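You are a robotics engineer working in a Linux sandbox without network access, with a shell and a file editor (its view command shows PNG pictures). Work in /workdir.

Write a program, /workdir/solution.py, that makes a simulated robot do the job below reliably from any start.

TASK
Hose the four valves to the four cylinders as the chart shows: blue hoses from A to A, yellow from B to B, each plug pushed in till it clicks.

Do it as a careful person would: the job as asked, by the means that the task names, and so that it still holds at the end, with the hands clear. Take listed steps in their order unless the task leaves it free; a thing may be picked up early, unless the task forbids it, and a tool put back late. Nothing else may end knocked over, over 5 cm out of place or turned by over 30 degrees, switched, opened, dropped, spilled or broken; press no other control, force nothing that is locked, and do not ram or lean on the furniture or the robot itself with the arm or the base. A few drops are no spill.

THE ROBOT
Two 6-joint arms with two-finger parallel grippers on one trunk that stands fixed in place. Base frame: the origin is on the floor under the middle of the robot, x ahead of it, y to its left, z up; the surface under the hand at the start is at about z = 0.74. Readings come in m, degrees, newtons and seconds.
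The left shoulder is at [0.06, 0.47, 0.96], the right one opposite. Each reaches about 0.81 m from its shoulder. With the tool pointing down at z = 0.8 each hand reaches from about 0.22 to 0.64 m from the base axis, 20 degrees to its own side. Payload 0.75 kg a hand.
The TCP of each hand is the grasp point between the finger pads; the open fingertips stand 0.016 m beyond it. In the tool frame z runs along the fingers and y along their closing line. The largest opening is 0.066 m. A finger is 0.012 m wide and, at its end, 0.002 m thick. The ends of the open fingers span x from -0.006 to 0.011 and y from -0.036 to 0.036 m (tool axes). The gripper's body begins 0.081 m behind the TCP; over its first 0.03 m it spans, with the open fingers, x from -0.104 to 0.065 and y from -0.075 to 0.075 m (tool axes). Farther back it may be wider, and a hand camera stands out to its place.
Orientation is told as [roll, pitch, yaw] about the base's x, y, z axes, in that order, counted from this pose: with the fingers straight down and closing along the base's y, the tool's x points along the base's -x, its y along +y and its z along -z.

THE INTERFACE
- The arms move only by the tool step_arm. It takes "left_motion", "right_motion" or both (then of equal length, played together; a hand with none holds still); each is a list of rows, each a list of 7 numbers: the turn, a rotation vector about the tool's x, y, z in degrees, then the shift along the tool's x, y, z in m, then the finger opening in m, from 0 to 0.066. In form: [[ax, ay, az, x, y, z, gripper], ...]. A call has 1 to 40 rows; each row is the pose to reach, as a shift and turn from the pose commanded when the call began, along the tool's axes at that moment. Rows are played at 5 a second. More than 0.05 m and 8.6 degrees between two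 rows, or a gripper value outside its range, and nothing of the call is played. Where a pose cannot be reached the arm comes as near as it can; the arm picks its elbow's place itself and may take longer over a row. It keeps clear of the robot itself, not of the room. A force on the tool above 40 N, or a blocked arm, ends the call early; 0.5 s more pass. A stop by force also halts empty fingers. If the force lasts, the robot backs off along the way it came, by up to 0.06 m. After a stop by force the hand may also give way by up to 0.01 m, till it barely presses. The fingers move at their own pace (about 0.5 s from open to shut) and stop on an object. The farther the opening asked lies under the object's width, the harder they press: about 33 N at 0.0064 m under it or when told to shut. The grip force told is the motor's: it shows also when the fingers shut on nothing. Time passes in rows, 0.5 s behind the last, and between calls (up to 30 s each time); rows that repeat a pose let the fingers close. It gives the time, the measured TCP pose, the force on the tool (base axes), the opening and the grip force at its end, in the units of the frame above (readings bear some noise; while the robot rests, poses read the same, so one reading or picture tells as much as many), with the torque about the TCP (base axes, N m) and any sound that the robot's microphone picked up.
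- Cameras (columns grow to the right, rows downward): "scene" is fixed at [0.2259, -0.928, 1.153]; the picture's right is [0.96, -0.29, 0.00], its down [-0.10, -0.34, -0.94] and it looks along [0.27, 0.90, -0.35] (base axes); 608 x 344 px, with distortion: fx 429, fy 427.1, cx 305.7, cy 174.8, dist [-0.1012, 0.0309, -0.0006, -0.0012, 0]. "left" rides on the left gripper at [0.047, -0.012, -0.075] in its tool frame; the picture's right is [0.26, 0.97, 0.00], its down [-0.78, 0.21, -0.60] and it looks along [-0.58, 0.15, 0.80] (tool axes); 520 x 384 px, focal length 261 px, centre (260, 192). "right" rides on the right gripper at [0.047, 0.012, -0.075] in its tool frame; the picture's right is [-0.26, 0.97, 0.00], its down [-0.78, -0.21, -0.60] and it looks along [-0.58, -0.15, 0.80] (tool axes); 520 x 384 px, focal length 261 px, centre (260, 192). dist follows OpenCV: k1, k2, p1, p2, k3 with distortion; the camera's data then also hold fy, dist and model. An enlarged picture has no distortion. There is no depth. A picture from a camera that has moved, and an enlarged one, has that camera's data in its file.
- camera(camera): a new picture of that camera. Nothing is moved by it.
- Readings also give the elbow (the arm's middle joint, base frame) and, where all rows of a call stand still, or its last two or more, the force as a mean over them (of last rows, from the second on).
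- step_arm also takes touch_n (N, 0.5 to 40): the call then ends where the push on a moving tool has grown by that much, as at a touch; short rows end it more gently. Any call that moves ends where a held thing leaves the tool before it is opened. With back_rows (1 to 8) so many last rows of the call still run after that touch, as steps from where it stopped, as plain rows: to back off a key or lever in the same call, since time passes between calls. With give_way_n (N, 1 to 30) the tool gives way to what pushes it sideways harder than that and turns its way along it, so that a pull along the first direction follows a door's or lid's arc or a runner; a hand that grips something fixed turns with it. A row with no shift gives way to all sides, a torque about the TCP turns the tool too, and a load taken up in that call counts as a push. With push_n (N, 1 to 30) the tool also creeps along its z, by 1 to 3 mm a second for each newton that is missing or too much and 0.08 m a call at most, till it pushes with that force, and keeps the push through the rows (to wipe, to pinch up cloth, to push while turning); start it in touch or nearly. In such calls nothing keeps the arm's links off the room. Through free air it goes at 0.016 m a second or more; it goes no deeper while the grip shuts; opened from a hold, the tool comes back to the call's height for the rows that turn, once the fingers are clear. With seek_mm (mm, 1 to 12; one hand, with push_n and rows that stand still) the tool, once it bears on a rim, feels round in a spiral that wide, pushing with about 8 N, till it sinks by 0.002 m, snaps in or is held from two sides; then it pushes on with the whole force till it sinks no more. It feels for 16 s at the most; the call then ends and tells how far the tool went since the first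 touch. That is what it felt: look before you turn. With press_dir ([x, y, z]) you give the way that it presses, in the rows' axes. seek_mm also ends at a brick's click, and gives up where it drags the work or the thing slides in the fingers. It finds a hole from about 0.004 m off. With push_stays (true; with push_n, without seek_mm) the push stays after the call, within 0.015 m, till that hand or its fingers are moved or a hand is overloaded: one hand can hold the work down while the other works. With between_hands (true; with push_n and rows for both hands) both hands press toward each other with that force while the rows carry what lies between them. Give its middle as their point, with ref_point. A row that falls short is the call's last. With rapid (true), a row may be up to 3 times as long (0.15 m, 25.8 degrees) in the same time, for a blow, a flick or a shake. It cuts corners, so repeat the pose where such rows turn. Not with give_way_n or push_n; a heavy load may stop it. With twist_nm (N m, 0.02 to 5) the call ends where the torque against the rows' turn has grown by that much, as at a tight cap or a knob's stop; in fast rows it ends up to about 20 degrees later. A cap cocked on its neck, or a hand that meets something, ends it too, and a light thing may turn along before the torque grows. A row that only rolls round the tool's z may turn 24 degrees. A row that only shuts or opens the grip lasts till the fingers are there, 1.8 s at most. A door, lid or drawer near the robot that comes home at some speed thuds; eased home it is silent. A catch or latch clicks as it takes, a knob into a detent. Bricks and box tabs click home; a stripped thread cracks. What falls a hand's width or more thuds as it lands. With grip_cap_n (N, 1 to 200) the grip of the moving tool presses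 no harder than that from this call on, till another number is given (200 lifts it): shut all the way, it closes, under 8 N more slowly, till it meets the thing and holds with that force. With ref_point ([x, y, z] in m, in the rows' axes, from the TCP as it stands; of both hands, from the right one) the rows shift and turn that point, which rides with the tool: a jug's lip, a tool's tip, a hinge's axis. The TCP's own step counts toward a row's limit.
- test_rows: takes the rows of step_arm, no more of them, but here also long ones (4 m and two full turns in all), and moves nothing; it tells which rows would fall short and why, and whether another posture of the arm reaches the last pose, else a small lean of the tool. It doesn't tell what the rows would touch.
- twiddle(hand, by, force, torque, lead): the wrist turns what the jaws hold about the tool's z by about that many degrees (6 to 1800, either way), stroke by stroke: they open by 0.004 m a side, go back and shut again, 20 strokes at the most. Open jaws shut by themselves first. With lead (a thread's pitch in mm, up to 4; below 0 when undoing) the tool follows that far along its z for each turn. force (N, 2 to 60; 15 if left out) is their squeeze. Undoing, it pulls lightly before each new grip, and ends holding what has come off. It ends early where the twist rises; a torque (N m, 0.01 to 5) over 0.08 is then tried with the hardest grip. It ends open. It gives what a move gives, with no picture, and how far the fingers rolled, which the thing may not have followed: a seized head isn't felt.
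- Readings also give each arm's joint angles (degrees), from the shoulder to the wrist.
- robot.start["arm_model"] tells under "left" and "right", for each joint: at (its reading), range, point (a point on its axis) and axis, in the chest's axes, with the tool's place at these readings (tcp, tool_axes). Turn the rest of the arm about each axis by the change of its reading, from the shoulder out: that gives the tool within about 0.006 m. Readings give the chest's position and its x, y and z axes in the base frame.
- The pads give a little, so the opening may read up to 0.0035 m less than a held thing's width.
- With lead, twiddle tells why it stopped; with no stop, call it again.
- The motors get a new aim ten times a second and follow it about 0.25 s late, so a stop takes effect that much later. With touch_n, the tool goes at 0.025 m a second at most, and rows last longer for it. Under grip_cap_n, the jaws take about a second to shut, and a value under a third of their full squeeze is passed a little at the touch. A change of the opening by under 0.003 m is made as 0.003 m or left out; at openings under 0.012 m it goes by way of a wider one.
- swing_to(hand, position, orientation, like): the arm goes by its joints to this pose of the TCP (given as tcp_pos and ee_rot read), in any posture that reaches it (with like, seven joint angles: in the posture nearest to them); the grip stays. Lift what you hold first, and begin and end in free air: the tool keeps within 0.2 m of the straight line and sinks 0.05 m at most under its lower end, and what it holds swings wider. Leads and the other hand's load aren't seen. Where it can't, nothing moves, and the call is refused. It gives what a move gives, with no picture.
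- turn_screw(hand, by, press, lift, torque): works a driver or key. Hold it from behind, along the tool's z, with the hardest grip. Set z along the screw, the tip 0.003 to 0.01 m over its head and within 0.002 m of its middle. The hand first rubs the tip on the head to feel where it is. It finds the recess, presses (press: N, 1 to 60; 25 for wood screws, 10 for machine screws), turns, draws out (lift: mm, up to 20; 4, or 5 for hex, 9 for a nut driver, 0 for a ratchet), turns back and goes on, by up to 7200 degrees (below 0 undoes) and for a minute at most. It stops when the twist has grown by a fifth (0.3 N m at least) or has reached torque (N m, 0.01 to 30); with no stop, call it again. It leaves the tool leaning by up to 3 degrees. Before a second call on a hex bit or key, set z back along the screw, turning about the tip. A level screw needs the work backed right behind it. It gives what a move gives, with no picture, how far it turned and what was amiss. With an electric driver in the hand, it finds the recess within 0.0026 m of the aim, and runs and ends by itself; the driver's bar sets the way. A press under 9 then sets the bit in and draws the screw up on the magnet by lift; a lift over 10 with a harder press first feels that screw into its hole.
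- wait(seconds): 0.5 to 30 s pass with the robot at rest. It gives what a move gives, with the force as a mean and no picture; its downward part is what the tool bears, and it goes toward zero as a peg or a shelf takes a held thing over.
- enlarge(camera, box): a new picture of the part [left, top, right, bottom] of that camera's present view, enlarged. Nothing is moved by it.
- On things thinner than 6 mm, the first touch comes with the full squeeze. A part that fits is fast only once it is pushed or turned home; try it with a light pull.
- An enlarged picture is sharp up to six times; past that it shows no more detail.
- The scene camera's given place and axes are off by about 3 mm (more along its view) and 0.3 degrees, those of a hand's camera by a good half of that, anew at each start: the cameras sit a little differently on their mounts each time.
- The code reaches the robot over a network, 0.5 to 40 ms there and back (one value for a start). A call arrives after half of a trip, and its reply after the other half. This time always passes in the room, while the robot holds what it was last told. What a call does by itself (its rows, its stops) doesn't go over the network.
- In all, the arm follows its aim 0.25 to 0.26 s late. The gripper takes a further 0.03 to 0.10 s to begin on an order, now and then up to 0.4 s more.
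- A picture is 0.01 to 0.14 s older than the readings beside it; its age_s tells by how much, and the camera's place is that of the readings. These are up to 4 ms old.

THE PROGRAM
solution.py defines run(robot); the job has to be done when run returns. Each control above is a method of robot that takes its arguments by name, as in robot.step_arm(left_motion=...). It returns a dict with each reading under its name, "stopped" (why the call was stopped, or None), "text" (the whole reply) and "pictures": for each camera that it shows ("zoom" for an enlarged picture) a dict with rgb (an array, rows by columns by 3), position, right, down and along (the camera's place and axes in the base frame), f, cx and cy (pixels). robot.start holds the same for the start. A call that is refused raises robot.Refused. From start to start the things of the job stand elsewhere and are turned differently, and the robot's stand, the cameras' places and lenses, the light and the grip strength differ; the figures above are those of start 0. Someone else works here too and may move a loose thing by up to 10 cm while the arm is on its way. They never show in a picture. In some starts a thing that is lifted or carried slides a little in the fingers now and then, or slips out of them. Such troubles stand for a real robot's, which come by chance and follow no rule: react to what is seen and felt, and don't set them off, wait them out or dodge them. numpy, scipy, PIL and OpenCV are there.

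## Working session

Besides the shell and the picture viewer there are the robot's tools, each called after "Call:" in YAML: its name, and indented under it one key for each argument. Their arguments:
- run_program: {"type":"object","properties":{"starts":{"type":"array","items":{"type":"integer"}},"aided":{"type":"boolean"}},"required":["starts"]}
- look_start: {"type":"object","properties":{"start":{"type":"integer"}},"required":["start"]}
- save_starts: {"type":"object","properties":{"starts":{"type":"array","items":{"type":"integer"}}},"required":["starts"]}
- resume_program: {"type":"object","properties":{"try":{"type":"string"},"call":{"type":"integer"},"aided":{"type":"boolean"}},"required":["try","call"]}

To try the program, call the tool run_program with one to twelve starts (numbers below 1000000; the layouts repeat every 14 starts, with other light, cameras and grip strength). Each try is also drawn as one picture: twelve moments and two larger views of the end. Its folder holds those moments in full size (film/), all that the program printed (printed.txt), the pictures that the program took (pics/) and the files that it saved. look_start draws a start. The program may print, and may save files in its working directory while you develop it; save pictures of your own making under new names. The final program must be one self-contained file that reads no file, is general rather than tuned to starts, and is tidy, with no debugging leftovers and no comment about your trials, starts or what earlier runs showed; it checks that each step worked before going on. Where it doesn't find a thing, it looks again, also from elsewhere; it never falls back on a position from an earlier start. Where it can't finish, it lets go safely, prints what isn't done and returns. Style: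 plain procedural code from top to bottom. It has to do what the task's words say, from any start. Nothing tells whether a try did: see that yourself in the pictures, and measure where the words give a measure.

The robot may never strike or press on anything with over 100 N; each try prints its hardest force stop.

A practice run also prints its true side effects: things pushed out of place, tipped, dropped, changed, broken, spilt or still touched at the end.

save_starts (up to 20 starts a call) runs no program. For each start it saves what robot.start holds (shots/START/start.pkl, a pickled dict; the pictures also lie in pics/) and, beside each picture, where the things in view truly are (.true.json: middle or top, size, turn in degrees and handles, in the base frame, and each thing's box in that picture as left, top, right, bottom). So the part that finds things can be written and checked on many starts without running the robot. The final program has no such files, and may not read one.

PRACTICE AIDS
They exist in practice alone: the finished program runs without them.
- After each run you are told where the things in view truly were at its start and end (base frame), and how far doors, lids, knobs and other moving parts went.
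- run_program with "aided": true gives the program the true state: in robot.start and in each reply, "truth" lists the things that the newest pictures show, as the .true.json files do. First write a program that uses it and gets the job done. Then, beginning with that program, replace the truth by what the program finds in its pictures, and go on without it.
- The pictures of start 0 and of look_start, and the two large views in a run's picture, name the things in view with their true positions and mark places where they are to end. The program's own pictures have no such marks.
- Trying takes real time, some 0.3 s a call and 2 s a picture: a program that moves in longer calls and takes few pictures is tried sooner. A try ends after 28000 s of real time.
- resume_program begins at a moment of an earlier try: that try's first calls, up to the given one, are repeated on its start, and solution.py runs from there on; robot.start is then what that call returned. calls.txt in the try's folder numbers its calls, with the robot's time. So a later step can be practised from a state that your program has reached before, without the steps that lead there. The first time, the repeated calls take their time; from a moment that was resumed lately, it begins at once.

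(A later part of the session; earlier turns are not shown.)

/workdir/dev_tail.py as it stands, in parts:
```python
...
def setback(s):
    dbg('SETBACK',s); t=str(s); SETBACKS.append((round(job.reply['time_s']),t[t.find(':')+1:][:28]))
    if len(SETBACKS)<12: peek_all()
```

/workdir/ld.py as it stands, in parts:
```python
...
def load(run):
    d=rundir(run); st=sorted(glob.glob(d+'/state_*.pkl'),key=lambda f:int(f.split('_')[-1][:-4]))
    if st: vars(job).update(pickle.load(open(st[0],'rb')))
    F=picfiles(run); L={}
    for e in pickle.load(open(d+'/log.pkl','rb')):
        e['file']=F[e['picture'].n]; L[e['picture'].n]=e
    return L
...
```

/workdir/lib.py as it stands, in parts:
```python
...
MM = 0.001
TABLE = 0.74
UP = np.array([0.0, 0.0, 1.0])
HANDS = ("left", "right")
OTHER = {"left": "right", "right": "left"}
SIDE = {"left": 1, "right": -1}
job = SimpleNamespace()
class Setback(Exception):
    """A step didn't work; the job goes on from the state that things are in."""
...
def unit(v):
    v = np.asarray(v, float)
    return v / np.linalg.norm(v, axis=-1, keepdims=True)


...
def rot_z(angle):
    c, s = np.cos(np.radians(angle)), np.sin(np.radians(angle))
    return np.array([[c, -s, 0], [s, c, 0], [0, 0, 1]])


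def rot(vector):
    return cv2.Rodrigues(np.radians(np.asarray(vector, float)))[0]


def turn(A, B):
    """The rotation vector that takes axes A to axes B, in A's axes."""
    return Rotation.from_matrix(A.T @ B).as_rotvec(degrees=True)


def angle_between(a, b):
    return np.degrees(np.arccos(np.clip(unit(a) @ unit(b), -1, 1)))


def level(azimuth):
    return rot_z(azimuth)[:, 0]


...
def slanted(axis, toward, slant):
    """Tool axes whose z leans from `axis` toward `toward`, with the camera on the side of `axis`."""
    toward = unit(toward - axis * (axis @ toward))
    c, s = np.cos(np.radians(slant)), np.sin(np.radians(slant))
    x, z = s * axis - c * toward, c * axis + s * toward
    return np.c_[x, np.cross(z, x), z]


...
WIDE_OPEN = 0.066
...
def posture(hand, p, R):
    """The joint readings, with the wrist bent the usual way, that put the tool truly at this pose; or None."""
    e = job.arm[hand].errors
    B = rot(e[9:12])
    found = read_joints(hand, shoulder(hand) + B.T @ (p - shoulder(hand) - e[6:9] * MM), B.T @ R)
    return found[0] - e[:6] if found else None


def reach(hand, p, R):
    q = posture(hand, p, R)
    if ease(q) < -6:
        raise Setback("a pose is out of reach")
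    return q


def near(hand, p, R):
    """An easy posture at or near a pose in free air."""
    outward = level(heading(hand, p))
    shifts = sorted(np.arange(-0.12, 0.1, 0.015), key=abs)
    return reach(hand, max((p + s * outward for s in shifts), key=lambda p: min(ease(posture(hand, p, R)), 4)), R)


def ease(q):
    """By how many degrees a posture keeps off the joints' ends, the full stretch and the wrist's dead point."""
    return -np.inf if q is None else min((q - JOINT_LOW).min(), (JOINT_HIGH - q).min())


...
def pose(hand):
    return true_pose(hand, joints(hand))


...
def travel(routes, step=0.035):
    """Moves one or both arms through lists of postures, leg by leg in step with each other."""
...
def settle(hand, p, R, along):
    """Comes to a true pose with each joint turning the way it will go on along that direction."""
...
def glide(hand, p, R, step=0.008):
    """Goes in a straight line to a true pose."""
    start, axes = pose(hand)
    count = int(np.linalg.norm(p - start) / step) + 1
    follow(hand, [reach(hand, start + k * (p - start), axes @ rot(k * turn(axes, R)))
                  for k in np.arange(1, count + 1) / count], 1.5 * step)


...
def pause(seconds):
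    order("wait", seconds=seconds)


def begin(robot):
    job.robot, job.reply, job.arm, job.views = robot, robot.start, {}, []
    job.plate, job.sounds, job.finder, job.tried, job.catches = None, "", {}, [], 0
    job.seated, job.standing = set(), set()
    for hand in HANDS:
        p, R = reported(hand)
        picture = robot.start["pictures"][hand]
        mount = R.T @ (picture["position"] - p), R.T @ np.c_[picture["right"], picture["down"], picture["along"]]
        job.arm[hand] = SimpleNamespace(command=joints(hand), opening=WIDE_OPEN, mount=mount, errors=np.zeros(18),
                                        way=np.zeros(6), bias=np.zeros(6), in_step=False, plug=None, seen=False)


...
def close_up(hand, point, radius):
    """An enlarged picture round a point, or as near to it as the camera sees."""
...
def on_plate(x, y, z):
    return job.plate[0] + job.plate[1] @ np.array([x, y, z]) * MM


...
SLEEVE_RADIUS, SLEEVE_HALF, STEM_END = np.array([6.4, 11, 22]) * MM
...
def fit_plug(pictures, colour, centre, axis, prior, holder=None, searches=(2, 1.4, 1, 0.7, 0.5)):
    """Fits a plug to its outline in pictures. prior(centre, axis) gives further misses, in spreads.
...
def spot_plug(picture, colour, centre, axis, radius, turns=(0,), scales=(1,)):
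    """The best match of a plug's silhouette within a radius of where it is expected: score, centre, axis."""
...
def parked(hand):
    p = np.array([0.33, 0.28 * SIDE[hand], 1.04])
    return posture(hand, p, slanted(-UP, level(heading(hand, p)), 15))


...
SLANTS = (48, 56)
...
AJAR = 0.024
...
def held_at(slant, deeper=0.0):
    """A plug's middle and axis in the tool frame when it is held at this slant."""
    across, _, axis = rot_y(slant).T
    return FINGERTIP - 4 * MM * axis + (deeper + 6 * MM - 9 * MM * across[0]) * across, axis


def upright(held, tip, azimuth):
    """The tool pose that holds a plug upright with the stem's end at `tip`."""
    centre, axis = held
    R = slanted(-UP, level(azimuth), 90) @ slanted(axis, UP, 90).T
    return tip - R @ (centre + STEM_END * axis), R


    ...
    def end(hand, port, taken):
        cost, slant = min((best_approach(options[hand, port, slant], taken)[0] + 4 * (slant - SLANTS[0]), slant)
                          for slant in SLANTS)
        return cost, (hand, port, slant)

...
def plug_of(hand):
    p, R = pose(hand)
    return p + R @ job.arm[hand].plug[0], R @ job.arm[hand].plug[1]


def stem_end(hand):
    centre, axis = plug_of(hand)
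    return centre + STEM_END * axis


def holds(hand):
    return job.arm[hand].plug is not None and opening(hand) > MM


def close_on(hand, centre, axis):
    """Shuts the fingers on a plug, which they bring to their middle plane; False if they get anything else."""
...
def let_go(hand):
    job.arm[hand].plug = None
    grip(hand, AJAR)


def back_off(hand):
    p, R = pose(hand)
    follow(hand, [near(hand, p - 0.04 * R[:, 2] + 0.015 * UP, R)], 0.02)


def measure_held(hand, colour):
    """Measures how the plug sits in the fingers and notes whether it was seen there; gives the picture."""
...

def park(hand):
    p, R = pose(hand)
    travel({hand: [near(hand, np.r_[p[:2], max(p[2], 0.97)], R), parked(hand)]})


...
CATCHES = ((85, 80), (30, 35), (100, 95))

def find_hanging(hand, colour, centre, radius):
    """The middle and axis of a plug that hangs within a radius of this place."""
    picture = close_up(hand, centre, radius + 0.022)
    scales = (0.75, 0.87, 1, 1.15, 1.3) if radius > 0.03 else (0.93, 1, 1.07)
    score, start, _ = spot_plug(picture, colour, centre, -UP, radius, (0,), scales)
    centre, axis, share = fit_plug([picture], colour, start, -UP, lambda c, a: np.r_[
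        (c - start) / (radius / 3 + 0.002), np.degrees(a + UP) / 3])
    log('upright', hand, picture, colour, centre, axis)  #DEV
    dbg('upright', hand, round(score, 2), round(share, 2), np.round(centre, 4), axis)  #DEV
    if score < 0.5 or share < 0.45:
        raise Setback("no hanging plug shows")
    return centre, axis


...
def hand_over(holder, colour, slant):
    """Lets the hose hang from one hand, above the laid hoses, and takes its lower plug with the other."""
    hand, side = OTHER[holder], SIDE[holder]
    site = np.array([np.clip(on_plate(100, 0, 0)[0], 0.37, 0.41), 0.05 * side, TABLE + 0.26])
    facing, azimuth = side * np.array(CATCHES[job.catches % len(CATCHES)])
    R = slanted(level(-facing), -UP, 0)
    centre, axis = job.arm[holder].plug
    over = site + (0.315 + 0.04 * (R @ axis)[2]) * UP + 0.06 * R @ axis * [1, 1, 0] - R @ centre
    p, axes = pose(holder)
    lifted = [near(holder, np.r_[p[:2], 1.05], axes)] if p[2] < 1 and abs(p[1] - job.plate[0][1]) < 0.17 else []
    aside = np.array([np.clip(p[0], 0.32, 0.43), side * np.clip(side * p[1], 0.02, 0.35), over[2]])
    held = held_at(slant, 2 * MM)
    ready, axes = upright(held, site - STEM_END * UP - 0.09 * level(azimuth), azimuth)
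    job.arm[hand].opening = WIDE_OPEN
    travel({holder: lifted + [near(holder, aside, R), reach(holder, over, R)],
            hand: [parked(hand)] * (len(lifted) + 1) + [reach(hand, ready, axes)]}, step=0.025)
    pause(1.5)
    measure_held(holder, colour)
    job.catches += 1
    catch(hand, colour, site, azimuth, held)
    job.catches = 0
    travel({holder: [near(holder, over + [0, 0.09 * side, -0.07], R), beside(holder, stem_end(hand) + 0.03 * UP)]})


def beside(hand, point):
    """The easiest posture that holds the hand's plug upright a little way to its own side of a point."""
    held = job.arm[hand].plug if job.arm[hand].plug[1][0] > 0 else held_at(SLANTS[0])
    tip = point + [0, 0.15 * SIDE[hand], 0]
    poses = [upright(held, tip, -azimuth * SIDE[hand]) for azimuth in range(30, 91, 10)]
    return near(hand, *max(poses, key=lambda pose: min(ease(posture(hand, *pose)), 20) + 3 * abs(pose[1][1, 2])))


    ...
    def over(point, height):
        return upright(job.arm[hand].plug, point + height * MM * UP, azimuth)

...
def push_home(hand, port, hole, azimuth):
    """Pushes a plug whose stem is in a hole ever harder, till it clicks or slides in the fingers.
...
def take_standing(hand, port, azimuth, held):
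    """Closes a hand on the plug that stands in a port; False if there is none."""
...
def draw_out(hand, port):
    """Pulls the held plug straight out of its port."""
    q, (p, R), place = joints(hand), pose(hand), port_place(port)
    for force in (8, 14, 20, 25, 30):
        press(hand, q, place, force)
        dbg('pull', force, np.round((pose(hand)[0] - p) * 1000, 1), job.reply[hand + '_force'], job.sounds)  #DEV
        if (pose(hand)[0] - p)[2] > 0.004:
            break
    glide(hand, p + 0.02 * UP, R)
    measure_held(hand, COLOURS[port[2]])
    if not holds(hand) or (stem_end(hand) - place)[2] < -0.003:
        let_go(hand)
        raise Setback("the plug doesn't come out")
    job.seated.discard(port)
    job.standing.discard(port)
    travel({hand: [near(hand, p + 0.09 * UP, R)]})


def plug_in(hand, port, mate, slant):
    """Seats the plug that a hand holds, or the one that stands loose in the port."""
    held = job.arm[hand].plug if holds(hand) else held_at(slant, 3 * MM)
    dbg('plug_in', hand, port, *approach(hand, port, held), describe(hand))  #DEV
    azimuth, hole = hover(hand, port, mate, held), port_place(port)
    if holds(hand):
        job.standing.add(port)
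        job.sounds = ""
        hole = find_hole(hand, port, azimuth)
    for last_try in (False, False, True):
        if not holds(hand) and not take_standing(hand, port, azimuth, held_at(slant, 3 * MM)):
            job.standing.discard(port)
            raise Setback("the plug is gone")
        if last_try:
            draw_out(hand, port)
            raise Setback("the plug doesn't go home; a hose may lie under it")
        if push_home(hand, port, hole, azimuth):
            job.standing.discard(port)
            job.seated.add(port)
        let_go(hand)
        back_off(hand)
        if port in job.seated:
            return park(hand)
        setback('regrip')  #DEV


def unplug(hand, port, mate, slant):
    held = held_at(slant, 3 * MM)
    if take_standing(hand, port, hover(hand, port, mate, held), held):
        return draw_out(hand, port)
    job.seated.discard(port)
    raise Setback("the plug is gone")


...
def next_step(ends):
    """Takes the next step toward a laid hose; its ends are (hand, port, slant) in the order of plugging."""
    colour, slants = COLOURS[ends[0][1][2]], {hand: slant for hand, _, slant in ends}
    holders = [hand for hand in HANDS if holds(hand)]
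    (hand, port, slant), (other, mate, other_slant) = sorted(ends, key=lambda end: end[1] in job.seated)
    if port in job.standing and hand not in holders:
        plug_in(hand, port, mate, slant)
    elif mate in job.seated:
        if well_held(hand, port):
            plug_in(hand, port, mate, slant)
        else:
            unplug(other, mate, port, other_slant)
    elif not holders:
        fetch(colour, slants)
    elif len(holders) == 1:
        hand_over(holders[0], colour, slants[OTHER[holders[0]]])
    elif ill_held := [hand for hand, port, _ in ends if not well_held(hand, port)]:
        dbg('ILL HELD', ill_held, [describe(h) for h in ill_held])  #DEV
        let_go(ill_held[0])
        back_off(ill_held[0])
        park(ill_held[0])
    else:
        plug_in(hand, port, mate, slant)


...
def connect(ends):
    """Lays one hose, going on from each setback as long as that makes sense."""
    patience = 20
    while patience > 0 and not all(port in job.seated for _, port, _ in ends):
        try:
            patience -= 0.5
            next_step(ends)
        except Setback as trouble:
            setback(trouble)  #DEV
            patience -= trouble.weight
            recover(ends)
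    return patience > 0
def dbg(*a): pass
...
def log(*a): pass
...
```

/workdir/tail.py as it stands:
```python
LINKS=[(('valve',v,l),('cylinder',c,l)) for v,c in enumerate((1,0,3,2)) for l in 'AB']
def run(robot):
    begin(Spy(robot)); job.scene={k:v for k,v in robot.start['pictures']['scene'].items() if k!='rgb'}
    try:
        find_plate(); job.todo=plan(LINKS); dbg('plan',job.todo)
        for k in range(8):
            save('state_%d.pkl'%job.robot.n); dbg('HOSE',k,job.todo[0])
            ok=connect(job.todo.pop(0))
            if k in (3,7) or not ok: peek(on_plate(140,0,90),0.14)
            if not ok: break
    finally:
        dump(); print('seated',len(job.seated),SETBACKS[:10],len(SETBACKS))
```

```bash
cd /workdir && cp -r src src_021 && python3 - <<'EOF'
import re
s=open('src/e_steps.py').read()
s=s.replace('''def upright(held, tip, azimuth):
    """The tool pose that holds a plug upright with the stem's end at `tip`."""
    centre, axis = held
    R = slanted(-UP, level(azimuth), 90) @ slanted(axis, UP, 90).T
''','''def upright(held, tip, azimuth, down=-UP):
    """The tool pose that holds a plug with its stem pointing down and ending at `tip`."""
    centre, axis = held
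    R = slanted(down, level(azimuth), 90) @ slanted(axis, UP, 90).T
''')
open('src/e_steps.py','w').write(s)

s=open('src/f_job.py').read()
a=s.index('def find_hanging('); b=s.index('def beside(')
new='''def find_hanging(hand, colour, centre, axis, radius):
    """The middle and axis of a plug that hangs within a radius of this place; a kinked hose makes it lean."""
    picture = close_up(hand, centre, radius + 0.022)
    turns, scales = (range(-45, 46, 15), (0.75, 0.87, 1, 1.15, 1.3)) if radius > 0.03 else ((-8, 0, 8), (0.93, 1, 1.07))
    score, start, lean = spot_plug(picture, colour, centre, axis, radius, turns, scales)
    hinge = unit(np.cross(lean, start - picture.camera[0]))

    def fit(guess):
        return fit_plug([picture], colour, start, guess, lambda c, a: np.r_[
            (c - start) / (radius / 3 + 0.002), np.degrees(a - guess) / 8])

    centre, axis, share = max((fit(rot(tilt * hinge) @ lean) for tilt in (0, -12, 12)),
                              key=lambda found: found[2] - 0.002 * angle_between(found[1], axis))
    log('upright', hand, picture, colour, centre, axis)  #DEV
    dbg('upright', hand, round(score, 2), round(share, 2), np.round(centre, 4), np.round(np.degrees(axis[:2])))  #DEV
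    if score < 0.5 or share < 0.45:
        raise Setback("no hanging plug shows")
    return centre, axis


def catching(hand, held, centre, axis, azimuth):
    """The pose that takes a hanging plug; the closing fingers right a small sideways lean themselves."""
    sideways = level(azimuth + 90)
    for righted in (0.17, 0.35, 0.6):
        down = unit(axis - sideways * np.clip(axis @ sideways, -righted, righted))
        p, R = upright(held, centre + STEM_END * down, azimuth, down)
        if ease(posture(hand, p, R)) > 2:
            break
    return p, R


def catch(hand, colour, site, azimuth, held):
    """Waits till a hanging plug is still and closes a hand on it from the side."""
    centre, axis = find_hanging(hand, colour, site, -UP, 0.06)
    for _ in range(8):
        pause(0.5)
        last, (centre, axis) = centre, find_hanging(hand, colour, centre, axis, 0.02)
        if np.abs((centre - last) @ rot_z(azimuth) * [0.3, 1, 1]).max() < 0.002:
            break
    dbg('hangs', np.round((centre - site) * 1000), np.round(np.degrees(axis @ rot_z(azimuth))[:2]))  #DEV
    p, R = catching(hand, held, centre, axis, azimuth)
    forward = unit(R @ np.cross(held[1], [0, 1, 0]))
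    job.arm[hand].opening = AJAR
    settle(hand, p - 0.03 * forward, R, forward)
    for _ in range(5):
        centre, axis = find_hanging(hand, colour, centre, axis, 0.012)
        (p, R), (now, axes) = catching(hand, held, centre, axis, azimuth), pose(hand)
        dbg('  off', np.round((p - now) @ rot_z(azimuth) * 1000, 1), np.round(turn(axes, R), 1))  #DEV
        if np.any(np.abs((p - now) @ rot_z(azimuth)) > np.array([2, 3.5, 2.5]) * MM) or abs(turn(axes, R)[1]) > 5:
            glide(hand, p, R)
        elif close_on(hand, centre, axis):
            return measure_held(hand, colour)
    raise Setback("the plug keeps out of the fingers")


def hanging(holder):
    """Where a hose's lower plug is to hang, from which azimuth it is taken, and the holding hand's pose."""
    site = np.array([np.clip(on_plate(100, 0, 0)[0], 0.37, 0.41), 0.05 * SIDE[holder], TABLE + 0.26])
    facing, azimuth = SIDE[holder] * np.array(CATCHES[job.offers[holder] % len(CATCHES)])
    R = slanted(level(-facing), -UP, 0)
    centre, axis = job.arm[holder].plug
    return site, azimuth, site + (0.315 + 0.04 * (R @ axis)[2]) * UP + 0.06 * R @ axis * [1, 1, 0] - R @ centre, R


def hand_over(holder, colour, slant):
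    """Lets the hose hang from one hand, above the laid hoses, and takes its lower plug with the other."""
    hand, side = OTHER[holder], SIDE[holder]
    (site, azimuth, over, R), (p, axes) = hanging(holder), pose(holder)
    job.offers[holder] += 1
    lifted = [near(holder, np.r_[p[:2], 1.05], axes)] if p[2] < 1 and abs(p[1] - job.plate[0][1]) < 0.17 else []
    aside = np.array([np.clip(p[0], 0.32, 0.43), side * np.clip(side * p[1], 0.02, 0.35), over[2]])
    held = held_at(slant, 2 * MM)
    ready, axes = upright(held, site - STEM_END * UP - 0.09 * level(azimuth), azimuth)
    job.arm[hand].opening = WIDE_OPEN
    travel({holder: lifted + [near(holder, aside, R), reach(holder, over, R)],
            hand: [parked(hand)] * (len(lifted) + 1) + [reach(hand, ready, axes)]}, step=0.025)
    pause(1.5)
    measure_held(holder, colour)
    catch(hand, colour, site, azimuth, held)
    travel({holder: [near(holder, over + [0, 0.09 * side, -0.07], R), beside(holder, stem_end(hand) + 0.03 * UP)]})


def hang_from(holder):
    """Brings one end of a hose that both hands hold over the other, and lets go of the lower end."""
    hand, (site, azimuth, over, R) = OTHER[holder], hanging(holder)
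    below = near(hand, *upright(held_at(SLANTS[0]), site + 0.01 * UP, azimuth))
    travel({holder: [raised(holder, 1), near(holder, over + [0, 0.09 * SIDE[holder], -0.07], R), reach(holder, over, R)],
            hand: [raised(hand, 1), below]}, step=0.025)
    let_go(hand)
    back_off(hand)
    park(hand)


'''
s=s[:a]+new+s[b:]
s=s.replace('''def park(hand):
    p, R = pose(hand)
    travel({hand: [near(hand, np.r_[p[:2], max(p[2], 0.97)], R), parked(hand)]})
''','''def raised(hand, height):
    p, R = pose(hand)
    return near(hand, np.r_[p[:2], max(p[2], height)], R)


def park(hand):
    travel({hand: [raised(hand, 0.97), parked(hand)]})
''')
s=s.replace('''    lifted = [near(holder, np.r_[p[:2], 1.05], axes)] if''','''    lifted = [raised(holder, 1.05)] if''')
s=s.replace('''    (site, azimuth, over, R), (p, axes) = hanging(holder), pose(holder)''','''    (site, azimuth, over, R), p = hanging(holder), pose(holder)[0]''')
s=s.replace('''                p, R = pose(hand)
                travel({hand: [near(hand, np.r_[p[:2], max(p[2], 0.87)], R)]})
''','''                travel({hand: [raised(hand, 0.87)]})
''')
s=s.replace('''        let_go(ill_held[0])
        back_off(ill_held[0])
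        park(ill_held[0])
''','''        hang_from(OTHER[ill_held[0]])
''')
s=s.replace('''    patience = 20
''','''    patience, job.offers = 20, dict.fromkeys(HANDS, 0)
''')
s=s.replace('''    glide(hand, p + 0.02 * UP, R)
    measure_held''','''    glide(hand, p + max((pose(hand)[0] - p)[2], 0.02) * UP, R)
    measure_held''')
old=s[s.index('    for last_try in (False, False, True):'):s.index('def unplug(')]
s=s.replace(old,'''    for last_try in (False, False, True):
        if not holds(hand) and not take_standing(hand, port, azimuth, held_at(slant, 3 * MM)):
            job.standing.discard(port)
            raise Setback("the plug is gone")
        before = job.arm[hand].plug[0]
        if push_home(hand, port, hole, azimuth):
            job.standing.discard(port)
            job.seated.add(port)
        elif last_try or np.linalg.norm(job.arm[hand].plug[0] - before) < 2.5 * MM:
            draw_out(hand, port)
            raise Setback("the plug doesn't go home; a hose may lie under it")
        let_go(hand)
        back_off(hand)
        if port in job.seated:
            return park(hand)
        setback('regrip')  #DEV


''')
open('src/f_job.py','w').write(s)
s=open('src/a_arm.py').read()
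s=s.replace('''job.plate, job.sounds, job.finder, job.tried, job.catches = None, "", {}, [], 0''','''job.plate, job.sounds, job.finder, job.tried = None, "", {}, []''')
open('src/a_arm.py','w').write(s)
EOF
./mk.sh tail.py && python3 -c "
from lib import *
h=held_at(48,2*MM); p,R=upright(h,np.array([.4,0,1]),80); print(unit(R@np.cross(h[1],[0,1,0])), level(80))"; grep -h "ILL HELD" runs/021*/dev.log | head -30; cat sim.py | head -40
```

```text
[1.73648178e-01 9.84807753e-01 8.24437183e-18] [0.17364818 0.98480775 0.        ]
248 389.0 ILL HELD ['left'] [('slant 48', array([-6. , -0.7,  1.4]))]
264 418.4 ILL HELD ['left'] [('slant 37', array([2. , 1. , 0.9]))]
280 448.7 ILL HELD ['left'] [('slant 36', array([ 3.4,  1.2, -0.8]))]
298 479.2 ILL HELD ['left'] [('slant 36', array([ 3.3,  1.1, -0.1]))]
316 509.4 ILL HELD ['left'] [('slant 35', array([2.9, 0.9, 1. ]))]
334 540.0 ILL HELD ['left'] [('slant 35', array([2.1, 0.7, 0.4]))]
352 570.8 ILL HELD ['left'] [('slant 35', array([ 4.3,  1. , -0.5]))]
370 601.4 ILL HELD ['left'] [('slant 35', array([3.9, 0.7, 0.3]))]
388 632.4 ILL HELD ['left'] [('slant 35', array([ 1.7,  0.8, -0.2]))]
406 662.7 ILL HELD ['left'] [('slant 35', array([ 2.6,  1.1, -0.5]))]
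424 693.5 ILL HELD ['left'] [('slant 35', array([ 4.1,  0.7, -0.1]))]
440 722.8 ILL HELD ['left'] [('slant 36', array([ 3.6,  1. , -1. ]))]
458 753.2 ILL HELD ['left'] [('slant 35', array([ 3. ,  1.2, -0.2]))]
476 784.2 ILL HELD ['left'] [('slant 35', array([2.7, 1. , 0.7]))]
494 814.9 ILL HELD ['left'] [('slant 35', array([ 3.1,  1.1, -0.3]))]
510 844.2 ILL HELD ['left'] [('slant 35', array([ 1.9,  1. , -0.2]))]
528 875.2 ILL HELD ['left'] [('slant 35', array([ 5.6,  0.8, -0.9]))]
546 906.0 ILL HELD ['left'] [('slant 35', array([ 4. ,  1.1, -0.7]))]
566 937.4 ILL HELD ['left'] [('slant 35', array([ 4.5,  1.2, -2.1]))]
111 186.2 ILL HELD ['right'] [('slant 50', array([6.1, 0.3, 0.5]))]
385 661.1 ILL HELD ['left'] [('slant 79', array([ 0.2, -0.4,  2.5]))]
from lib import *
import pickle
np.set_printoptions(precision=4,suppress=True,linewidth=160)
def offline(s=0,plate=None):
    class R: pass
    r=R(); r.start=pickle.load(open(f'/workdir/shots/{s}/start.pkl','rb')); begin(r)
    if plate is not None: job.plate=(np.array([*plate,TABLE]),np.eye(3))
LAY=[(.355,-.05),(.255,-.05),(.305,0),(.305,-.1),(.255,-.1),(.355,0),(.305,0),(.255,-.05),(.305,-.05),(.255,.05),(.255,.05),(.255,.05),(.355,-.1),(.305,-.05)]
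from PIL import Image
def draw_fit(e,c,a,size=300,half=0.028):
    pic=e.picture; u0=project(pic,c); s=size/2/(half*pic.f/np.linalg.norm(c-pic.camera[0]))
    A=np.array([[s,0,size/2-s*(u0[0]-.5)],[0,s,size/2-s*(u0[1]-.5)]]); im=cv2.warpAffine(pic.rgb,A,(size,size),flags=cv2.INTER_CUBIC)
    im=np.uint8(255*(im/255.)**0.7)
    for u in project(pic,outline(pic.camera[0],c,a)[0]): cv2.circle(im,np.int32((u-u0)*s+size/2),1,(255,0,0),-1)
    for u,w in zip(e.goals,e.weights):
        if w>0.03: cv2.circle(im,np.int32((u-u0)*s+size/2),1,(0,255,0),-1)
    return im
def sheet(ims,cols,out='/workdir/m.png'):
    h=max(i.shape[0] for i in ims); w=max(i.shape[1] for i in ims); W=np.zeros((h*((len(ims)+cols-1)//cols),w*cols,3),np.uint8)
    for k,i in enumerate(ims): W[k//cols*h:k//cols*h+i.shape[0],k%cols*w:k%cols*w+i.shape[1]]=i
    Image.fromarray(W).save(out)
def scatter(series,title='',size=(420,330),lines=()):
    X=np.concatenate([s[0] for s in series]); Y=np.concatenate([s[1] for s in series]); im=np.full((size[1],size[0],3),255,np.uint8)
    x0,x1,y0,y1=X.min(),X.max(),Y.min(),Y.max(); dx=(x1-x0)*.06+1e-9; dy=(y1-y0)*.06+1e-9
    f=lambda x,y:(int((x-x0+dx)/(x1-x0+2*dx)*size[0]),int(size[1]-(y-y0+dy)/(y1-y0+2*dy)*size[1]))
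    cv2.line(im,f(x0,0),f(x1,0),(190,190,190)); cv2.line(im,f(0,y0),f(0,y1),(190,190,190))
    for a,b in lines: cv2.line(im,f(x0,a*x0+b),f(x1,a*x1+b),(0,0,0))
    for k,s in enumerate(series):
        for x,y in zip(s[0],s[1]): cv2.circle(im,f(x,y),2,[(220,0,0),(0,0,220),(0,150,0),(200,120,0),(150,0,150),(0,150,150)][k%6],-1)
    cv2.putText(im,f'{title} x {x0:.2f}..{x1:.2f} y {y0:.2f}..{y1:.2f}',(4,14),0,.45,(0,0,0),1); cv2.rectangle(im,(0,0),(size[0]-1,size[1]-1),(0,0,0))
    return im
```

Call:
run_program:
  starts: [47,52,61,66,56,57,58,59]

```text
start 47: the program ran to its end; ended at 730 s after 445 calls; force stops 0; side effects: none; picture: runs/022_start47/film.png
truly, at the start (base frame, m): blue air hose middle [0.41, 0.31, 0.743]; blue hose plug middle [0.343, 0.233, 0.746], turned -20.0 degrees; blue hose plug middle [0.382, 0.212, 0.746], turned -18.0 degrees; blue air hose middle [0.491, 0.363, 0.745]; blue hose plug middle [0.444, 0.262, 0.746], turned 164.0 degrees; blue hose plug middle [0.489, 0.274, 0.746], turned 159.0 degrees; blue air hose middle [0.555, 0.33, 0.744]; blue hose plug middle [0.536, 0.237, 0.746], turned 4.0 degrees; blue hose plug middle [0.58, 0.224, 0.746], turned 4.0 degrees; blue air hose middle [0.705, 0.319, 0.743]; blue hose plug middle [0.658, 0.229, 0.746], turned -9.0 degrees; blue hose plug middle [0.7, 0.217, 0.746], turned -1.0 degrees; yellow air hose middle [0.401, -0.337, 0.744]; yellow hose plug middle [0.342, -0.249, 0.746], turned 23.0 degrees; yellow hose plug middle [0.384, -0.242, 0.746], turned 24.0 degrees; yellow air hose middle [0.458, -0.308, 0.745]
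truly, at the end (base frame, m): blue air hose middle [0.495, -0.085, 0.816]; blue hose plug middle [0.522, -0.04, 0.806], turned 115.0 degrees; blue hose plug middle [0.448, -0.072, 0.805], turned 89.0 degrees; blue air hose middle [0.511, 0.077, 0.814]; blue hose plug middle [0.448, 0.072, 0.805], turned 99.0 degrees; blue hose plug middle [0.522, 0.04, 0.806], turned 53.0 degrees; blue air hose middle [0.523, -0.049, 0.829]; blue hose plug middle [0.448, -0.024, 0.805], turned 108.0 degrees; blue hose plug middle [0.522, -0.12, 0.806], turned 22.0 degrees; blue air hose middle [0.521, 0.054, 0.824]; blue hose plug middle [0.522, 0.12, 0.806], turned 142.0 degrees; blue hose plug middle [0.448, 0.024, 0.805], turned 1.0 degrees; yellow air hose middle [0.509, 0.09, 0.878]; yellow hose plug middle [0.6, 0.04, 0.806], turned 135.0 degrees; yellow hose plug middle [0.402, 0.072, 0.805], turned 45.0 degrees; yellow air hose middle [0.506, 0.069, 0.885]
seated 16 [] 0

start 52: the program ran to its end; ended at 770 s after 476 calls; force stops 0; side effects: none; picture: runs/022_start52/film.png
truly, at the start (base frame, m): blue air hose middle [0.297, 0.39, 0.743]; blue hose plug middle [0.249, 0.3, 0.746], turned -10.0 degrees; blue hose plug middle [0.291, 0.288, 0.746], turned 59.0 degrees; blue air hose middle [0.366, 0.418, 0.743]; blue hose plug middle [0.34, 0.313, 0.746], turned 172.0 degrees; blue hose plug middle [0.381, 0.324, 0.746], turned -5.0 degrees; blue air hose middle [0.446, 0.379, 0.743]; blue hose plug middle [0.433, 0.278, 0.746], turned 9.0 degrees; blue hose plug middle [0.477, 0.282, 0.746], turned 6.0 degrees; blue air hose middle [0.57, 0.384, 0.743]; blue hose plug middle [0.534, 0.288, 0.746], turned -2.0 degrees; blue hose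 plug middle [0.577, 0.282, 0.746], turned 6.0 degrees; yellow air hose middle [0.297, -0.303, 0.744]; yellow hose plug middle [0.24, -0.22, 0.746], turned 22.0 degrees; yellow hose plug middle [0.273, -0.203, 0.746], turned 21.0 degrees; yellow air hose middle [0.335, -0.311, 0.744]
truly, at the end (base frame, m): blue air hose middle [0.358, 0.141, 0.821]; blue hose plug middle [0.348, 0.122, 0.805], turned 107.0 degrees; blue hose plug middle [0.422, 0.09, 0.806], turned 108.0 degrees; blue air hose middle [0.41, 0.126, 0.821]; blue hose plug middle [0.422, 0.17, 0.806], turned 160.0 degrees; blue hose plug middle [0.348, 0.074, 0.805], turned 106.0 degrees; blue air hose middle [0.381, 0.048, 0.851]; blue hose plug middle [0.348, -0.022, 0.805], turned 147.0 degrees; blue hose plug middle [0.422, 0.01, 0.806], turned 41.0 degrees; blue air hose middle [0.376, -0.015, 0.822]; blue hose plug middle [0.348, 0.026, 0.805], turned 157.0 degrees; blue hose plug middle [0.422, -0.07, 0.806], turned 32.0 degrees; yellow air hose middle [0.411, 0.09, 0.854]; yellow hose plug middle [0.5, 0.17, 0.806], turned -79.0 degrees; yellow hose plug middle [0.302, 0.074, 0.805], turned -148.0 degrees; yellow air hose middle [0.396, 0.069, 0.856]
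seated 16 [(328, 'no hanging plug shows'), (351, 'no hanging plug shows')] 2

start 61: the program ran to its end; ended at 1002 s after 543 calls; force stops 0; side effects: none; picture: runs/022_start61/film.png
truly, at the start (base frame, m): blue air hose middle [0.41, 0.31, 0.743]; blue hose plug middle [0.343, 0.233, 0.746], turned -20.0 degrees; blue hose plug middle [0.382, 0.212, 0.746], turned -18.0 degrees; blue air hose middle [0.491, 0.363, 0.745]; blue hose plug middle [0.444, 0.262, 0.746], turned 164.0 degrees; blue hose plug middle [0.489, 0.274, 0.746], turned 159.0 degrees; blue air hose middle [0.555, 0.33, 0.744]; blue hose plug middle [0.536, 0.237, 0.746], turned 4.0 degrees; blue hose plug middle [0.58, 0.224, 0.746], turned 4.0 degrees; blue air hose middle [0.705, 0.319, 0.743]; blue hose plug middle [0.658, 0.229, 0.746], turned -9.0 degrees; blue hose plug middle [0.7, 0.217, 0.746], turned -1.0 degrees; yellow air hose middle [0.401, -0.337, 0.744]; yellow hose plug middle [0.342, -0.249, 0.746], turned 23.0 degrees; yellow hose plug middle [0.384, -0.242, 0.746], turned 24.0 degrees; yellow air hose middle [0.458, -0.308, 0.745]
truly, at the end (base frame, m): blue air hose middle [0.495, -0.085, 0.815]; blue hose plug middle [0.522, -0.04, 0.806], turned 115.0 degrees; blue hose plug middle [0.448, -0.072, 0.805], turned 80.0 degrees; blue air hose middle [0.505, 0.077, 0.813]; blue hose plug middle [0.522, 0.12, 0.806], turned 159.0 degrees; blue hose plug middle [0.448, 0.024, 0.805], turned 95.0 degrees; blue air hose middle [0.507, 0.077, 0.814]; blue hose plug middle [0.448, 0.072, 0.805], turned 109.0 degrees; blue hose plug middle [0.522, 0.04, 0.806], turned 92.0 degrees; blue air hose middle [0.522, -0.039, 0.839]; blue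 hose plug middle [0.448, -0.024, 0.805], turned 177.0 degrees; blue hose plug middle [0.522, -0.12, 0.806], turned 48.0 degrees; yellow air hose middle [0.509, 0.09, 0.878]; yellow hose plug middle [0.6, 0.04, 0.806], turned 134.0 degrees; yellow hose plug middle [0.402, 0.072, 0.805], turned 52.0 degrees; yellow air hose middle [0.394, -0.258, 0.744]
seated 14 [(660, "the fingers don't get down t"), (689, "the fingers don't get down t"), (718, "the fingers don't get down t"), (739, "the fingers don't get down t"), (768, "the fingers don't get down t"), (790, "the fingers don't get down t"), (818, "the fingers don't get down t"), (840, "the fingers don't get down t"), (869, "the fingers don't get down t"), (891, "the fingers don't get down t")] 14

start 66: the program ran to its end; ended at 794 s after 492 calls; force stops 0; side effects: none; picture: runs/022_start66/film.png
truly, at the start (base frame, m): blue air hose middle [0.297, 0.39, 0.743]; blue air hose middle [0.366, 0.418, 0.743]; blue hose plug middle [0.34, 0.313, 0.746], turned 172.0 degrees; blue hose plug middle [0.381, 0.324, 0.746], turned -5.0 degrees; blue air hose middle [0.446, 0.379, 0.743]; blue hose plug middle [0.433, 0.278, 0.746], turned 9.0 degrees; blue hose plug middle [0.477, 0.282, 0.746], turned 6.0 degrees; blue air hose middle [0.57, 0.384, 0.743]; blue hose plug middle [0.534, 0.288, 0.746], turned -2.0 degrees; blue hose plug middle [0.577, 0.282, 0.746], turned 6.0 degrees; yellow air hose middle [0.297, -0.303, 0.744]; yellow hose plug middle [0.24, -0.22, 0.746], turned 22.0 degrees; yellow hose plug middle [0.273, -0.203, 0.746], turned 21.0 degrees; yellow air hose middle [0.335, -0.311, 0.744]; yellow hose plug middle [0.344, -0.212, 0.746], turned 159.0 degrees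; yellow hose plug middle [0.397, -0.223, 0.747], turned 151.0 degrees
truly, at the end (base frame, m): blue air hose middle [0.359, 0.142, 0.819]; blue hose plug middle [0.348, 0.122, 0.805], turned 107.0 degrees; blue hose plug middle [0.422, 0.09, 0.806], turned 107.0 degrees; blue air hose middle [0.402, 0.105, 0.823]; blue hose plug middle [0.422, 0.17, 0.806], turned 125.0 degrees; blue hose plug middle [0.348, 0.074, 0.805], turned 97.0 degrees; blue air hose middle [0.378, 0.046, 0.848]; blue hose plug middle [0.348, -0.022, 0.805], turned 145.0 degrees; blue hose plug middle [0.422, 0.01, 0.806], turned 41.0 degrees; blue air hose middle [0.413, 0.019, 0.861]; blue hose plug middle [0.422, -0.07, 0.806], turned 91.0 degrees; blue hose plug middle [0.348, 0.026, 0.805], turned 159.0 degrees; yellow air hose middle [0.399, 0.105, 0.854]; yellow hose plug middle [0.5, 0.17, 0.806], turned -81.0 degrees; yellow hose plug middle [0.302, 0.074, 0.805], turned -138.0 degrees; yellow air hose middle [0.397, 0.07, 0.867]
seated 16 [(611, 'the plug keeps out of the fi'), (634, 'no hanging plug shows')] 2

start 56: the program ran to its end; ended at 770 s after 474 calls; force stops 0; side effects: none; picture: runs/022_start56/film.png
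truly, at the start (base frame, m): blue air hose middle [0.386, 0.311, 0.743]; blue hose plug middle [0.362, 0.211, 0.746], turned 5.0 degrees; blue hose plug middle [0.406, 0.211, 0.746], turned 13.0 degrees; blue air hose middle [0.473, 0.282, 0.743]; blue hose plug middle [0.441, 0.186, 0.746], turned 0.0 degrees; blue hose plug middle [0.484, 0.181, 0.746], turned 8.0 degrees; blue air hose middle [0.578, 0.277, 0.744]; blue hose plug middle [0.536, 0.183, 0.746], turned 169.0 degrees; blue hose plug middle [0.577, 0.176, 0.746], turned 167.0 degrees; blue air hose middle [0.631, 0.24, 0.744]; blue hose plug middle [0.62, 0.135, 0.746], turned 4.0 degrees; blue hose plug middle [0.66, 0.147, 0.746], turned 0.0 degrees; yellow air hose middle [0.381, -0.386, 0.743]; yellow hose plug middle [0.357, -0.287, 0.746], turned 5.0 degrees; yellow hose plug middle [0.401, -0.286, 0.746], turned 178.0 degrees; yellow air hose middle [0.477, -0.366, 0.743]
truly, at the end (base frame, m): blue air hose middle [0.493, 0.05, 0.837]; blue hose plug middle [0.448, 0.022, 0.805], turned 45.0 degrees; blue hose plug middle [0.522, -0.01, 0.806], turned 118.0 degrees; blue air hose middle [0.508, -0.089, 0.816]; blue hose plug middle [0.448, -0.122, 0.805], turned 135.0 degrees; blue hose plug middle [0.522, -0.09, 0.806], turned 80.0 degrees; blue air hose middle [0.514, -0.098, 0.825]; blue hose plug middle [0.448, -0.074, 0.805], turned 137.0 degrees; blue hose plug middle [0.522, -0.17, 0.806], turned 80.0 degrees; blue air hose middle [0.514, 0.002, 0.823]; blue hose plug middle [0.522, 0.07, 0.806], turned 118.0 degrees; blue hose plug middle [0.448, -0.026, 0.805], turned 38.0 degrees; yellow air hose middle [0.521, 0.04, 0.839]; yellow hose plug middle [0.402, 0.022, 0.805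], turned 129.0 degrees; yellow hose plug middle [0.599, -0.01, 0.806], turned 25.0 degrees; yellow air hose middle [0.519, -0.116, 0.839]
seated 16 [] 0

start 57: the program ran to its end; ended at 810 s after 518 calls; force stops 0; side effects: none; picture: runs/022_start57/film.png
truly, at the start (base frame, m): blue air hose middle [0.262, 0.3, 0.743]; blue hose plug middle [0.236, 0.202, 0.746], turned 4.0 degrees; blue hose plug middle [0.28, 0.199, 0.746], turned 11.0 degrees; blue air hose middle [0.372, 0.301, 0.745]; blue hose plug middle [0.346, 0.204, 0.746], turned 174.0 degrees; blue hose plug middle [0.382, 0.2, 0.746], turned 177.0 degrees; blue air hose middle [0.43, 0.268, 0.744]; blue hose plug middle [0.432, 0.171, 0.746], turned 16.0 degrees; blue hose plug middle [0.468, 0.172, 0.746], turned 13.0 degrees; blue air hose middle [0.525, 0.277, 0.743]; blue hose plug middle [0.545, 0.176, 0.746], turned 24.0 degrees; blue hose plug middle [0.584, 0.196, 0.746], turned 25.0 degrees; yellow air hose middle [0.269, -0.368, 0.743]; yellow hose plug middle [0.26, -0.267, 0.746], turned -3.0 degrees; yellow hose plug middle [0.304, -0.272, 0.746], turned 170.0 degrees; yellow air hose middle [0.348, -0.391, 0.743]
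truly, at the end (base frame, m): blue air hose middle [0.367, -0.067, 0.867]; blue hose plug middle [0.348, -0.122, 0.805], turned 115.0 degrees; blue hose plug middle [0.422, -0.09, 0.806], turned 121.0 degrees; blue air hose middle [0.417, -0.096, 0.815]; blue hose plug middle [0.347, -0.074, 0.805], turned 118.0 degrees; blue hose plug middle [0.422, -0.17, 0.806], turned 39.0 degrees; blue air hose middle [0.363, 0.036, 0.813]; blue hose plug middle [0.348, -0.026, 0.805], turned 123.0 degrees; blue hose plug middle [0.422, 0.07, 0.806], turned 106.0 degrees; blue air hose middle [0.41, 0.037, 0.825]; blue hose plug middle [0.348, 0.022, 0.805], turned 149.0 degrees; blue hose plug middle [0.422, -0.01, 0.806], turned 103.0 degrees; yellow air hose middle [0.414, 0.039, 0.817]; yellow hose plug middle [0.302, -0.026, 0.805], turned 140.0 degrees; yellow hose plug middle [0.501, 0.07, 0.806], turned 13.0 degrees; yellow air hose middle [0.411, -0.009, 0.832]
seated 16 [] 0

start 58: the program ran to its end; ended at 730 s after 459 calls; force stops 0; side effects: none; picture: runs/022_start58/film.png
truly, at the start (base frame, m): blue air hose middle [0.359, 0.317, 0.743]; blue hose plug middle [0.315, 0.225, 0.746], turned -6.0 degrees; blue hose plug middle [0.358, 0.215, 0.746], turned 1.0 degrees; blue air hose middle [0.433, 0.326, 0.743]; blue hose plug middle [0.401, 0.229, 0.746], turned 1.0 degrees; blue hose plug middle [0.445, 0.225, 0.746], turned 8.0 degrees; blue air hose middle [0.518, 0.315, 0.743]; blue hose plug middle [0.48, 0.221, 0.746], turned -3.0 degrees; blue hose plug middle [0.524, 0.214, 0.746], turned 5.0 degrees; blue air hose middle [0.621, 0.317, 0.743]; blue hose plug middle [0.583, 0.222, 0.746], turned -3.0 degrees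; blue hose plug middle [0.626, 0.215, 0.746], turned 5.0 degrees; yellow air hose middle [0.346, -0.345, 0.743]; yellow hose plug middle [0.313, -0.249, 0.746], turned 10.0 degrees; yellow hose plug middle [0.357, -0.244, 0.746], turned -176.0 degrees; yellow air hose middle [0.425, -0.332, 0.743]
truly, at the end (base frame, m): blue air hose middle [0.413, -0.015, 0.827]; blue hose plug middle [0.398, -0.072, 0.805], turned 98.0 degrees; blue hose plug middle [0.472, -0.04, 0.806], turned 111.0 degrees; blue air hose middle [0.463, -0.052, 0.826]; blue hose plug middle [0.398, -0.024, 0.805], turned 104.0 degrees; blue hose plug middle [0.472, -0.12, 0.806], turned 81.0 degrees; blue air hose middle [0.457, 0.076, 0.88]; blue hose plug middle [0.472, 0.04, 0.806], turned 157.0 degrees; blue hose plug middle [0.398, 0.072, 0.805], turned 52.0 degrees; blue air hose middle [0.46, 0.05, 0.818]; blue hose plug middle [0.472, 0.12, 0.806], turned 113.0 degrees; blue hose plug middle [0.398, 0.024, 0.805], turned 43.0 degrees; yellow air hose middle [0.47, 0.089, 0.832]; yellow hose plug middle [0.352, 0.071, 0.805], turned 85.0 degrees; yellow hose plug middle [0.55, 0.04, 0.806], turned 29.0 degrees; yellow air hose middle [0.462, -0.067, 0.831]
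seated 16 [] 0

start 59: the program ran to its end; ended at 753 s after 464 calls; force stops 0; side effects: none; picture: runs/022_start59/film.png
truly, at the start (base frame, m): blue air hose middle [0.31, 0.26, 0.744]; blue hose plug middle [0.327, 0.159, 0.746], turned -159.0 degrees; blue hose plug middle [0.374, 0.179, 0.747], turned -77.0 degrees; blue air hose middle [0.376, 0.206, 0.744]; blue hose plug middle [0.349, 0.1, 0.746], turned 175.0 degrees; blue hose plug middle [0.393, 0.113, 0.746], turned -5.0 degrees; blue air hose middle [0.436, 0.227, 0.744]; blue hose plug middle [0.459, 0.137, 0.747], turned 4.0 degrees; blue hose plug middle [0.501, 0.139, 0.746], turned 28.0 degrees; blue air hose middle [0.594, 0.244, 0.743]; blue hose plug middle [0.584, 0.142, 0.746], turned 14.0 degrees; blue hose plug middle [0.628, 0.148, 0.746], turned 22.0 degrees; yellow air hose middle [0.268, -0.458, 0.743]; yellow hose plug middle [0.281, -0.353, 0.746], turned -18.0 degrees; yellow hose plug middle [0.321, -0.375, 0.747], turned -18.0 degrees; yellow air hose middle [0.348, -0.405, 0.744]
truly, at the end (base frame, m): blue air hose middle [0.408, -0.008, 0.862]; blue hose plug middle [0.398, -0.076, 0.805], turned 40.0 degrees; blue hose plug middle [0.472, 0.02, 0.806], turned 161.0 degrees; blue air hose middle [0.44, -0.05, 0.802]; blue hose plug middle [0.472, -0.06, 0.806], turned 142.0 degrees; blue hose plug middle [0.398, -0.028, 0.805], turned 95.0 degrees; blue air hose middle [0.47, -0.187, 0.818]; blue hose plug middle [0.398, -0.172, 0.805], turned 141.0 degrees; blue hose plug middle [0.472, -0.14, 0.806], turned 34.0 degrees; blue air hose middle [0.471, -0.137, 0.856]; blue hose plug middle [0.472, -0.22, 0.806], turned 21.0 degrees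; blue hose plug middle [0.398, -0.124, 0.805], turned 151.0 degrees; yellow air hose middle [0.475, -0.145, 0.853]; yellow hose plug middle [0.55, -0.22, 0.806], turned -134.0 degrees; yellow hose plug middle [0.352, -0.124, 0.805], turned -63.0 degrees; yellow air hose middle [0.47, -0.172, 0.841]
seated 16 [] 0
```

```bash
cd /workdir; grep -n -E "HOSE|pick|at plug|SETBACK" runs/022_start61/dev.log | tail -48 | cut -c1-170; python3 - <<'EOF'
from ld import *
L=load('022_start61')
print([(n,e['kind']) for n,e in L.items() if e['t']>640][:30])
EOF
```

```text
200:300 492.6 pick right (1, 48, 0, 0) 0.9 0.81 [ 0.3  0.8 -0.6] [ 0.0999  0.9949 -0.0123]
201:302 495.7 at plug [1.1 0.4 0.9]
230:347 566.4 HOSE 6 (('left', ('valve', 2, 'B'), 48), ('right', ('cylinder', 3, 'B'), 48))
237:351 575.4 pick right (1, 48, 0, 0) 0.9 0.84 [ 0.6  0.5 -0.7] [ 0.0229  0.9996 -0.0141]
238:353 578.6 at plug [-0.3 -1.1  1.1]
267:398 647.5 HOSE 7 (('left', ('cylinder', 0, 'B'), 48), ('right', ('valve', 1, 'B'), 48))
272:402 656.5 pick right (1, 48, 0, 8) 0.9 0.74 [-0.1  0.7 -0.4] [ 0.5838  0.8113 -0.0322]
273:404 659.6 at plug [0.1 4.4 5.5]
274:404 659.6 SETBACK the fingers don't get down to the plug
279:413 685.9 pick right (1, 48, -10, -8) 0.91 0.92 [0.4 0.4 0.6] [0.9308 0.3603 0.0615]
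280:415 689.0 at plug [ 5.1 -2.4  4.4]
281:415 689.0 SETBACK the fingers don't get down to the plug
286:424 714.9 pick right (1, 48, -10, -8) 0.91 0.86 [-0.4  0.5  0.2] [0.929  0.3672 0.0469]
287:426 718.1 at plug [ 4.7 -2.6  5.9]
288:426 718.1 SETBACK the fingers don't get down to the plug
293:434 736.2 pick right (1, 48, 0, 8) 0.9 0.7 [-0.4  0.4 -0.7] [ 0.5992  0.8001 -0.0289]
294:436 739.4 at plug [1.2 4.6 6.6]
295:436 739.4 SETBACK the fingers don't get down to the plug
300:445 765.4 pick right (1, 48, -10, -8) 0.9 0.88 [-0.1  0.5  0.5] [0.9355 0.3472 0.0658]
301:447 768.5 at plug [ 5.6 -2.4  5.6]
302:447 768.5 SETBACK the fingers don't get down to the plug
307:455 786.5 pick right (1, 48, 0, 8) 0.91 0.68 [-0.2  1.  -0.3] [ 0.6114  0.791  -0.0224]
308:457 789.6 at plug [-0.1  6.9  5.9]
309:457 789.6 SETBACK the fingers don't get down to the plug
314:466 815.4 pick right (1, 48, -10, -8) 0.92 0.85 [-0.  -0.   0.6] [0.9453 0.3198 0.0636]
315:468 818.5 at plug [ 4.2 -1.2  5.9]
316:468 818.5 SETBACK the fingers don't get down to the plug
321:476 837.1 pick right (1, 48, 0, 8) 0.9 0.73 [ 0.   0.8 -0.8] [ 0.622   0.7828 -0.0158]
322:478 840.3 at plug [-0.4  7.2  7. ]
323:478 840.3 SETBACK the fingers don't get down to the plug
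328:487 866.1 pick right (1, 48, -10, -8) 0.91 0.88 [-0.1  0.5  0.4] [0.9457 0.318  0.0669]
329:489 869.3 at plug [ 3.9 -1.9  6.1]
330:489 869.3 SETBACK the fingers don't get down to the plug
335:497 887.9 pick right (1, 48, 0, 8) 0.9 0.68 [-0.   1.  -0.6] [ 0.629  0.777 -0.024]
336:499 891.0 at plug [1.  4.6 6.6]
337:499 891.0 SETBACK the fingers don't get down to the plug
342:508 917.1 pick right (1, 48, -10, -8) 0.9 0.88 [0.  0.3 0.6] [0.9377 0.3403 0.07  ]
343:510 920.3 at plug [ 6.7 -4.3  5.6]
344:510 920.3 SETBACK the fingers don't get down to the plug
349:518 938.7 pick right (1, 48, 0, 8) 0.9 0.72 [-0.   0.9 -0.5] [ 0.6405  0.7674 -0.0289]
350:520 941.8 at plug [1.  5.  6.7]
351:520 941.8 SETBACK the fingers don't get down to the plug
356:528 967.8 pick right (1, 48, -10, 0) 0.9 0.86 [0.4 0.2 0.8] [0.9533 0.2936 0.0709]
357:530 971.0 at plug [ 4.9 -1.4  4. ]
358:530 971.0 SETBACK the fingers don't get down to the plug
363:537 989.0 pick right (1, 48, 0, 8) 0.9 0.72 [-0.1  0.7 -0.3] [ 0.6415  0.7668 -0.0239]
364:539 992.2 at plug [0.6 4.9 6.2]
365:539 992.2 SETBACK the fingers don't get down to the plug
[(395, 'held'), (400, 'survey'), (402, 'pick'), (405, 'peek'), (410, 'survey'), (413, 'pick'), (416, 'peek'), (421, 'survey'), (424, 'pick'), (427, 'peek'), (432, 'survey'), (434, 'pick'), (437, 'peek'), (442, 'survey'), (445, 'pick'), (448, 'peek'), (453, 'survey'), (455, 'pick'), (458, 'peek'), (463, 'survey'), (466, 'pick'), (469, 'peek'), (474, 'survey'), (476, 'pick'), (479, 'peek'), (484, 'survey'), (487, 'pick'), (490, 'peek'), (495, 'survey'), (497, 'pick')]
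```

```bash
cd /workdir && python3 ld.py 3 1 022_start61:400,402,405,410,413,416 && sed -n 267,286p runs/022_start61/dev.log | cut -c1-170
```

```text
398 647.5 HOSE 7 (('left', ('cylinder', 0, 'B'), 48), ('right', ('valve', 1, 'B'), 48))
400 652.8   plug [ 0.422 -0.244  0.747] 20 0.43 0.49 -0.67
400 652.8   plug [ 0.431 -0.231  0.747] 23 0.31 0.37 -0.74
400 652.8   plug [ 0.46  -0.195  0.747] 54 0.78 0.92 -1.0
400 652.8   plug [ 0.476 -0.217  0.747] 24 0.83 0.99 -1.0
402 656.5 pick right (1, 48, 0, 8) 0.9 0.74 [-0.1  0.7 -0.4] [ 0.5838  0.8113 -0.0322]
404 659.6 at plug [0.1 4.4 5.5]
404 659.6 SETBACK the fingers don't get down to the plug
410 674.3   plug [ 0.416 -0.246  0.747] 21 0.42 0.46 -0.71
410 674.3   plug [ 0.447 -0.225  0.747] -155 0.32 0.58 0.25
410 674.3   plug [ 0.461 -0.194  0.747] 54 0.78 0.93 -1.0
410 674.3   plug [ 0.477 -0.217  0.747] 24 0.82 1.0 -1.0
413 685.9 pick right (1, 48, -10, -8) 0.91 0.92 [0.4 0.4 0.6] [0.9308 0.3603 0.0615]
415 689.0 at plug [ 5.1 -2.4  4.4]
415 689.0 SETBACK the fingers don't get down to the plug
421 703.5   plug [ 0.419 -0.245  0.747] 21 0.44 0.57 -0.49
421 703.5   plug [ 0.448 -0.225  0.747] 25 0.45 0.47 -0.01
421 703.5   plug [ 0.463 -0.195  0.747] 54 0.77 0.91 -1.0
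421 703.5   plug [ 0.477 -0.217  0.747] 25 0.82 1.0 -1.0
424 714.9 pick right (1, 48, -10, -8) 0.91 0.86 [-0.4  0.5  0.2] [0.929  0.3672 0.0469]
```

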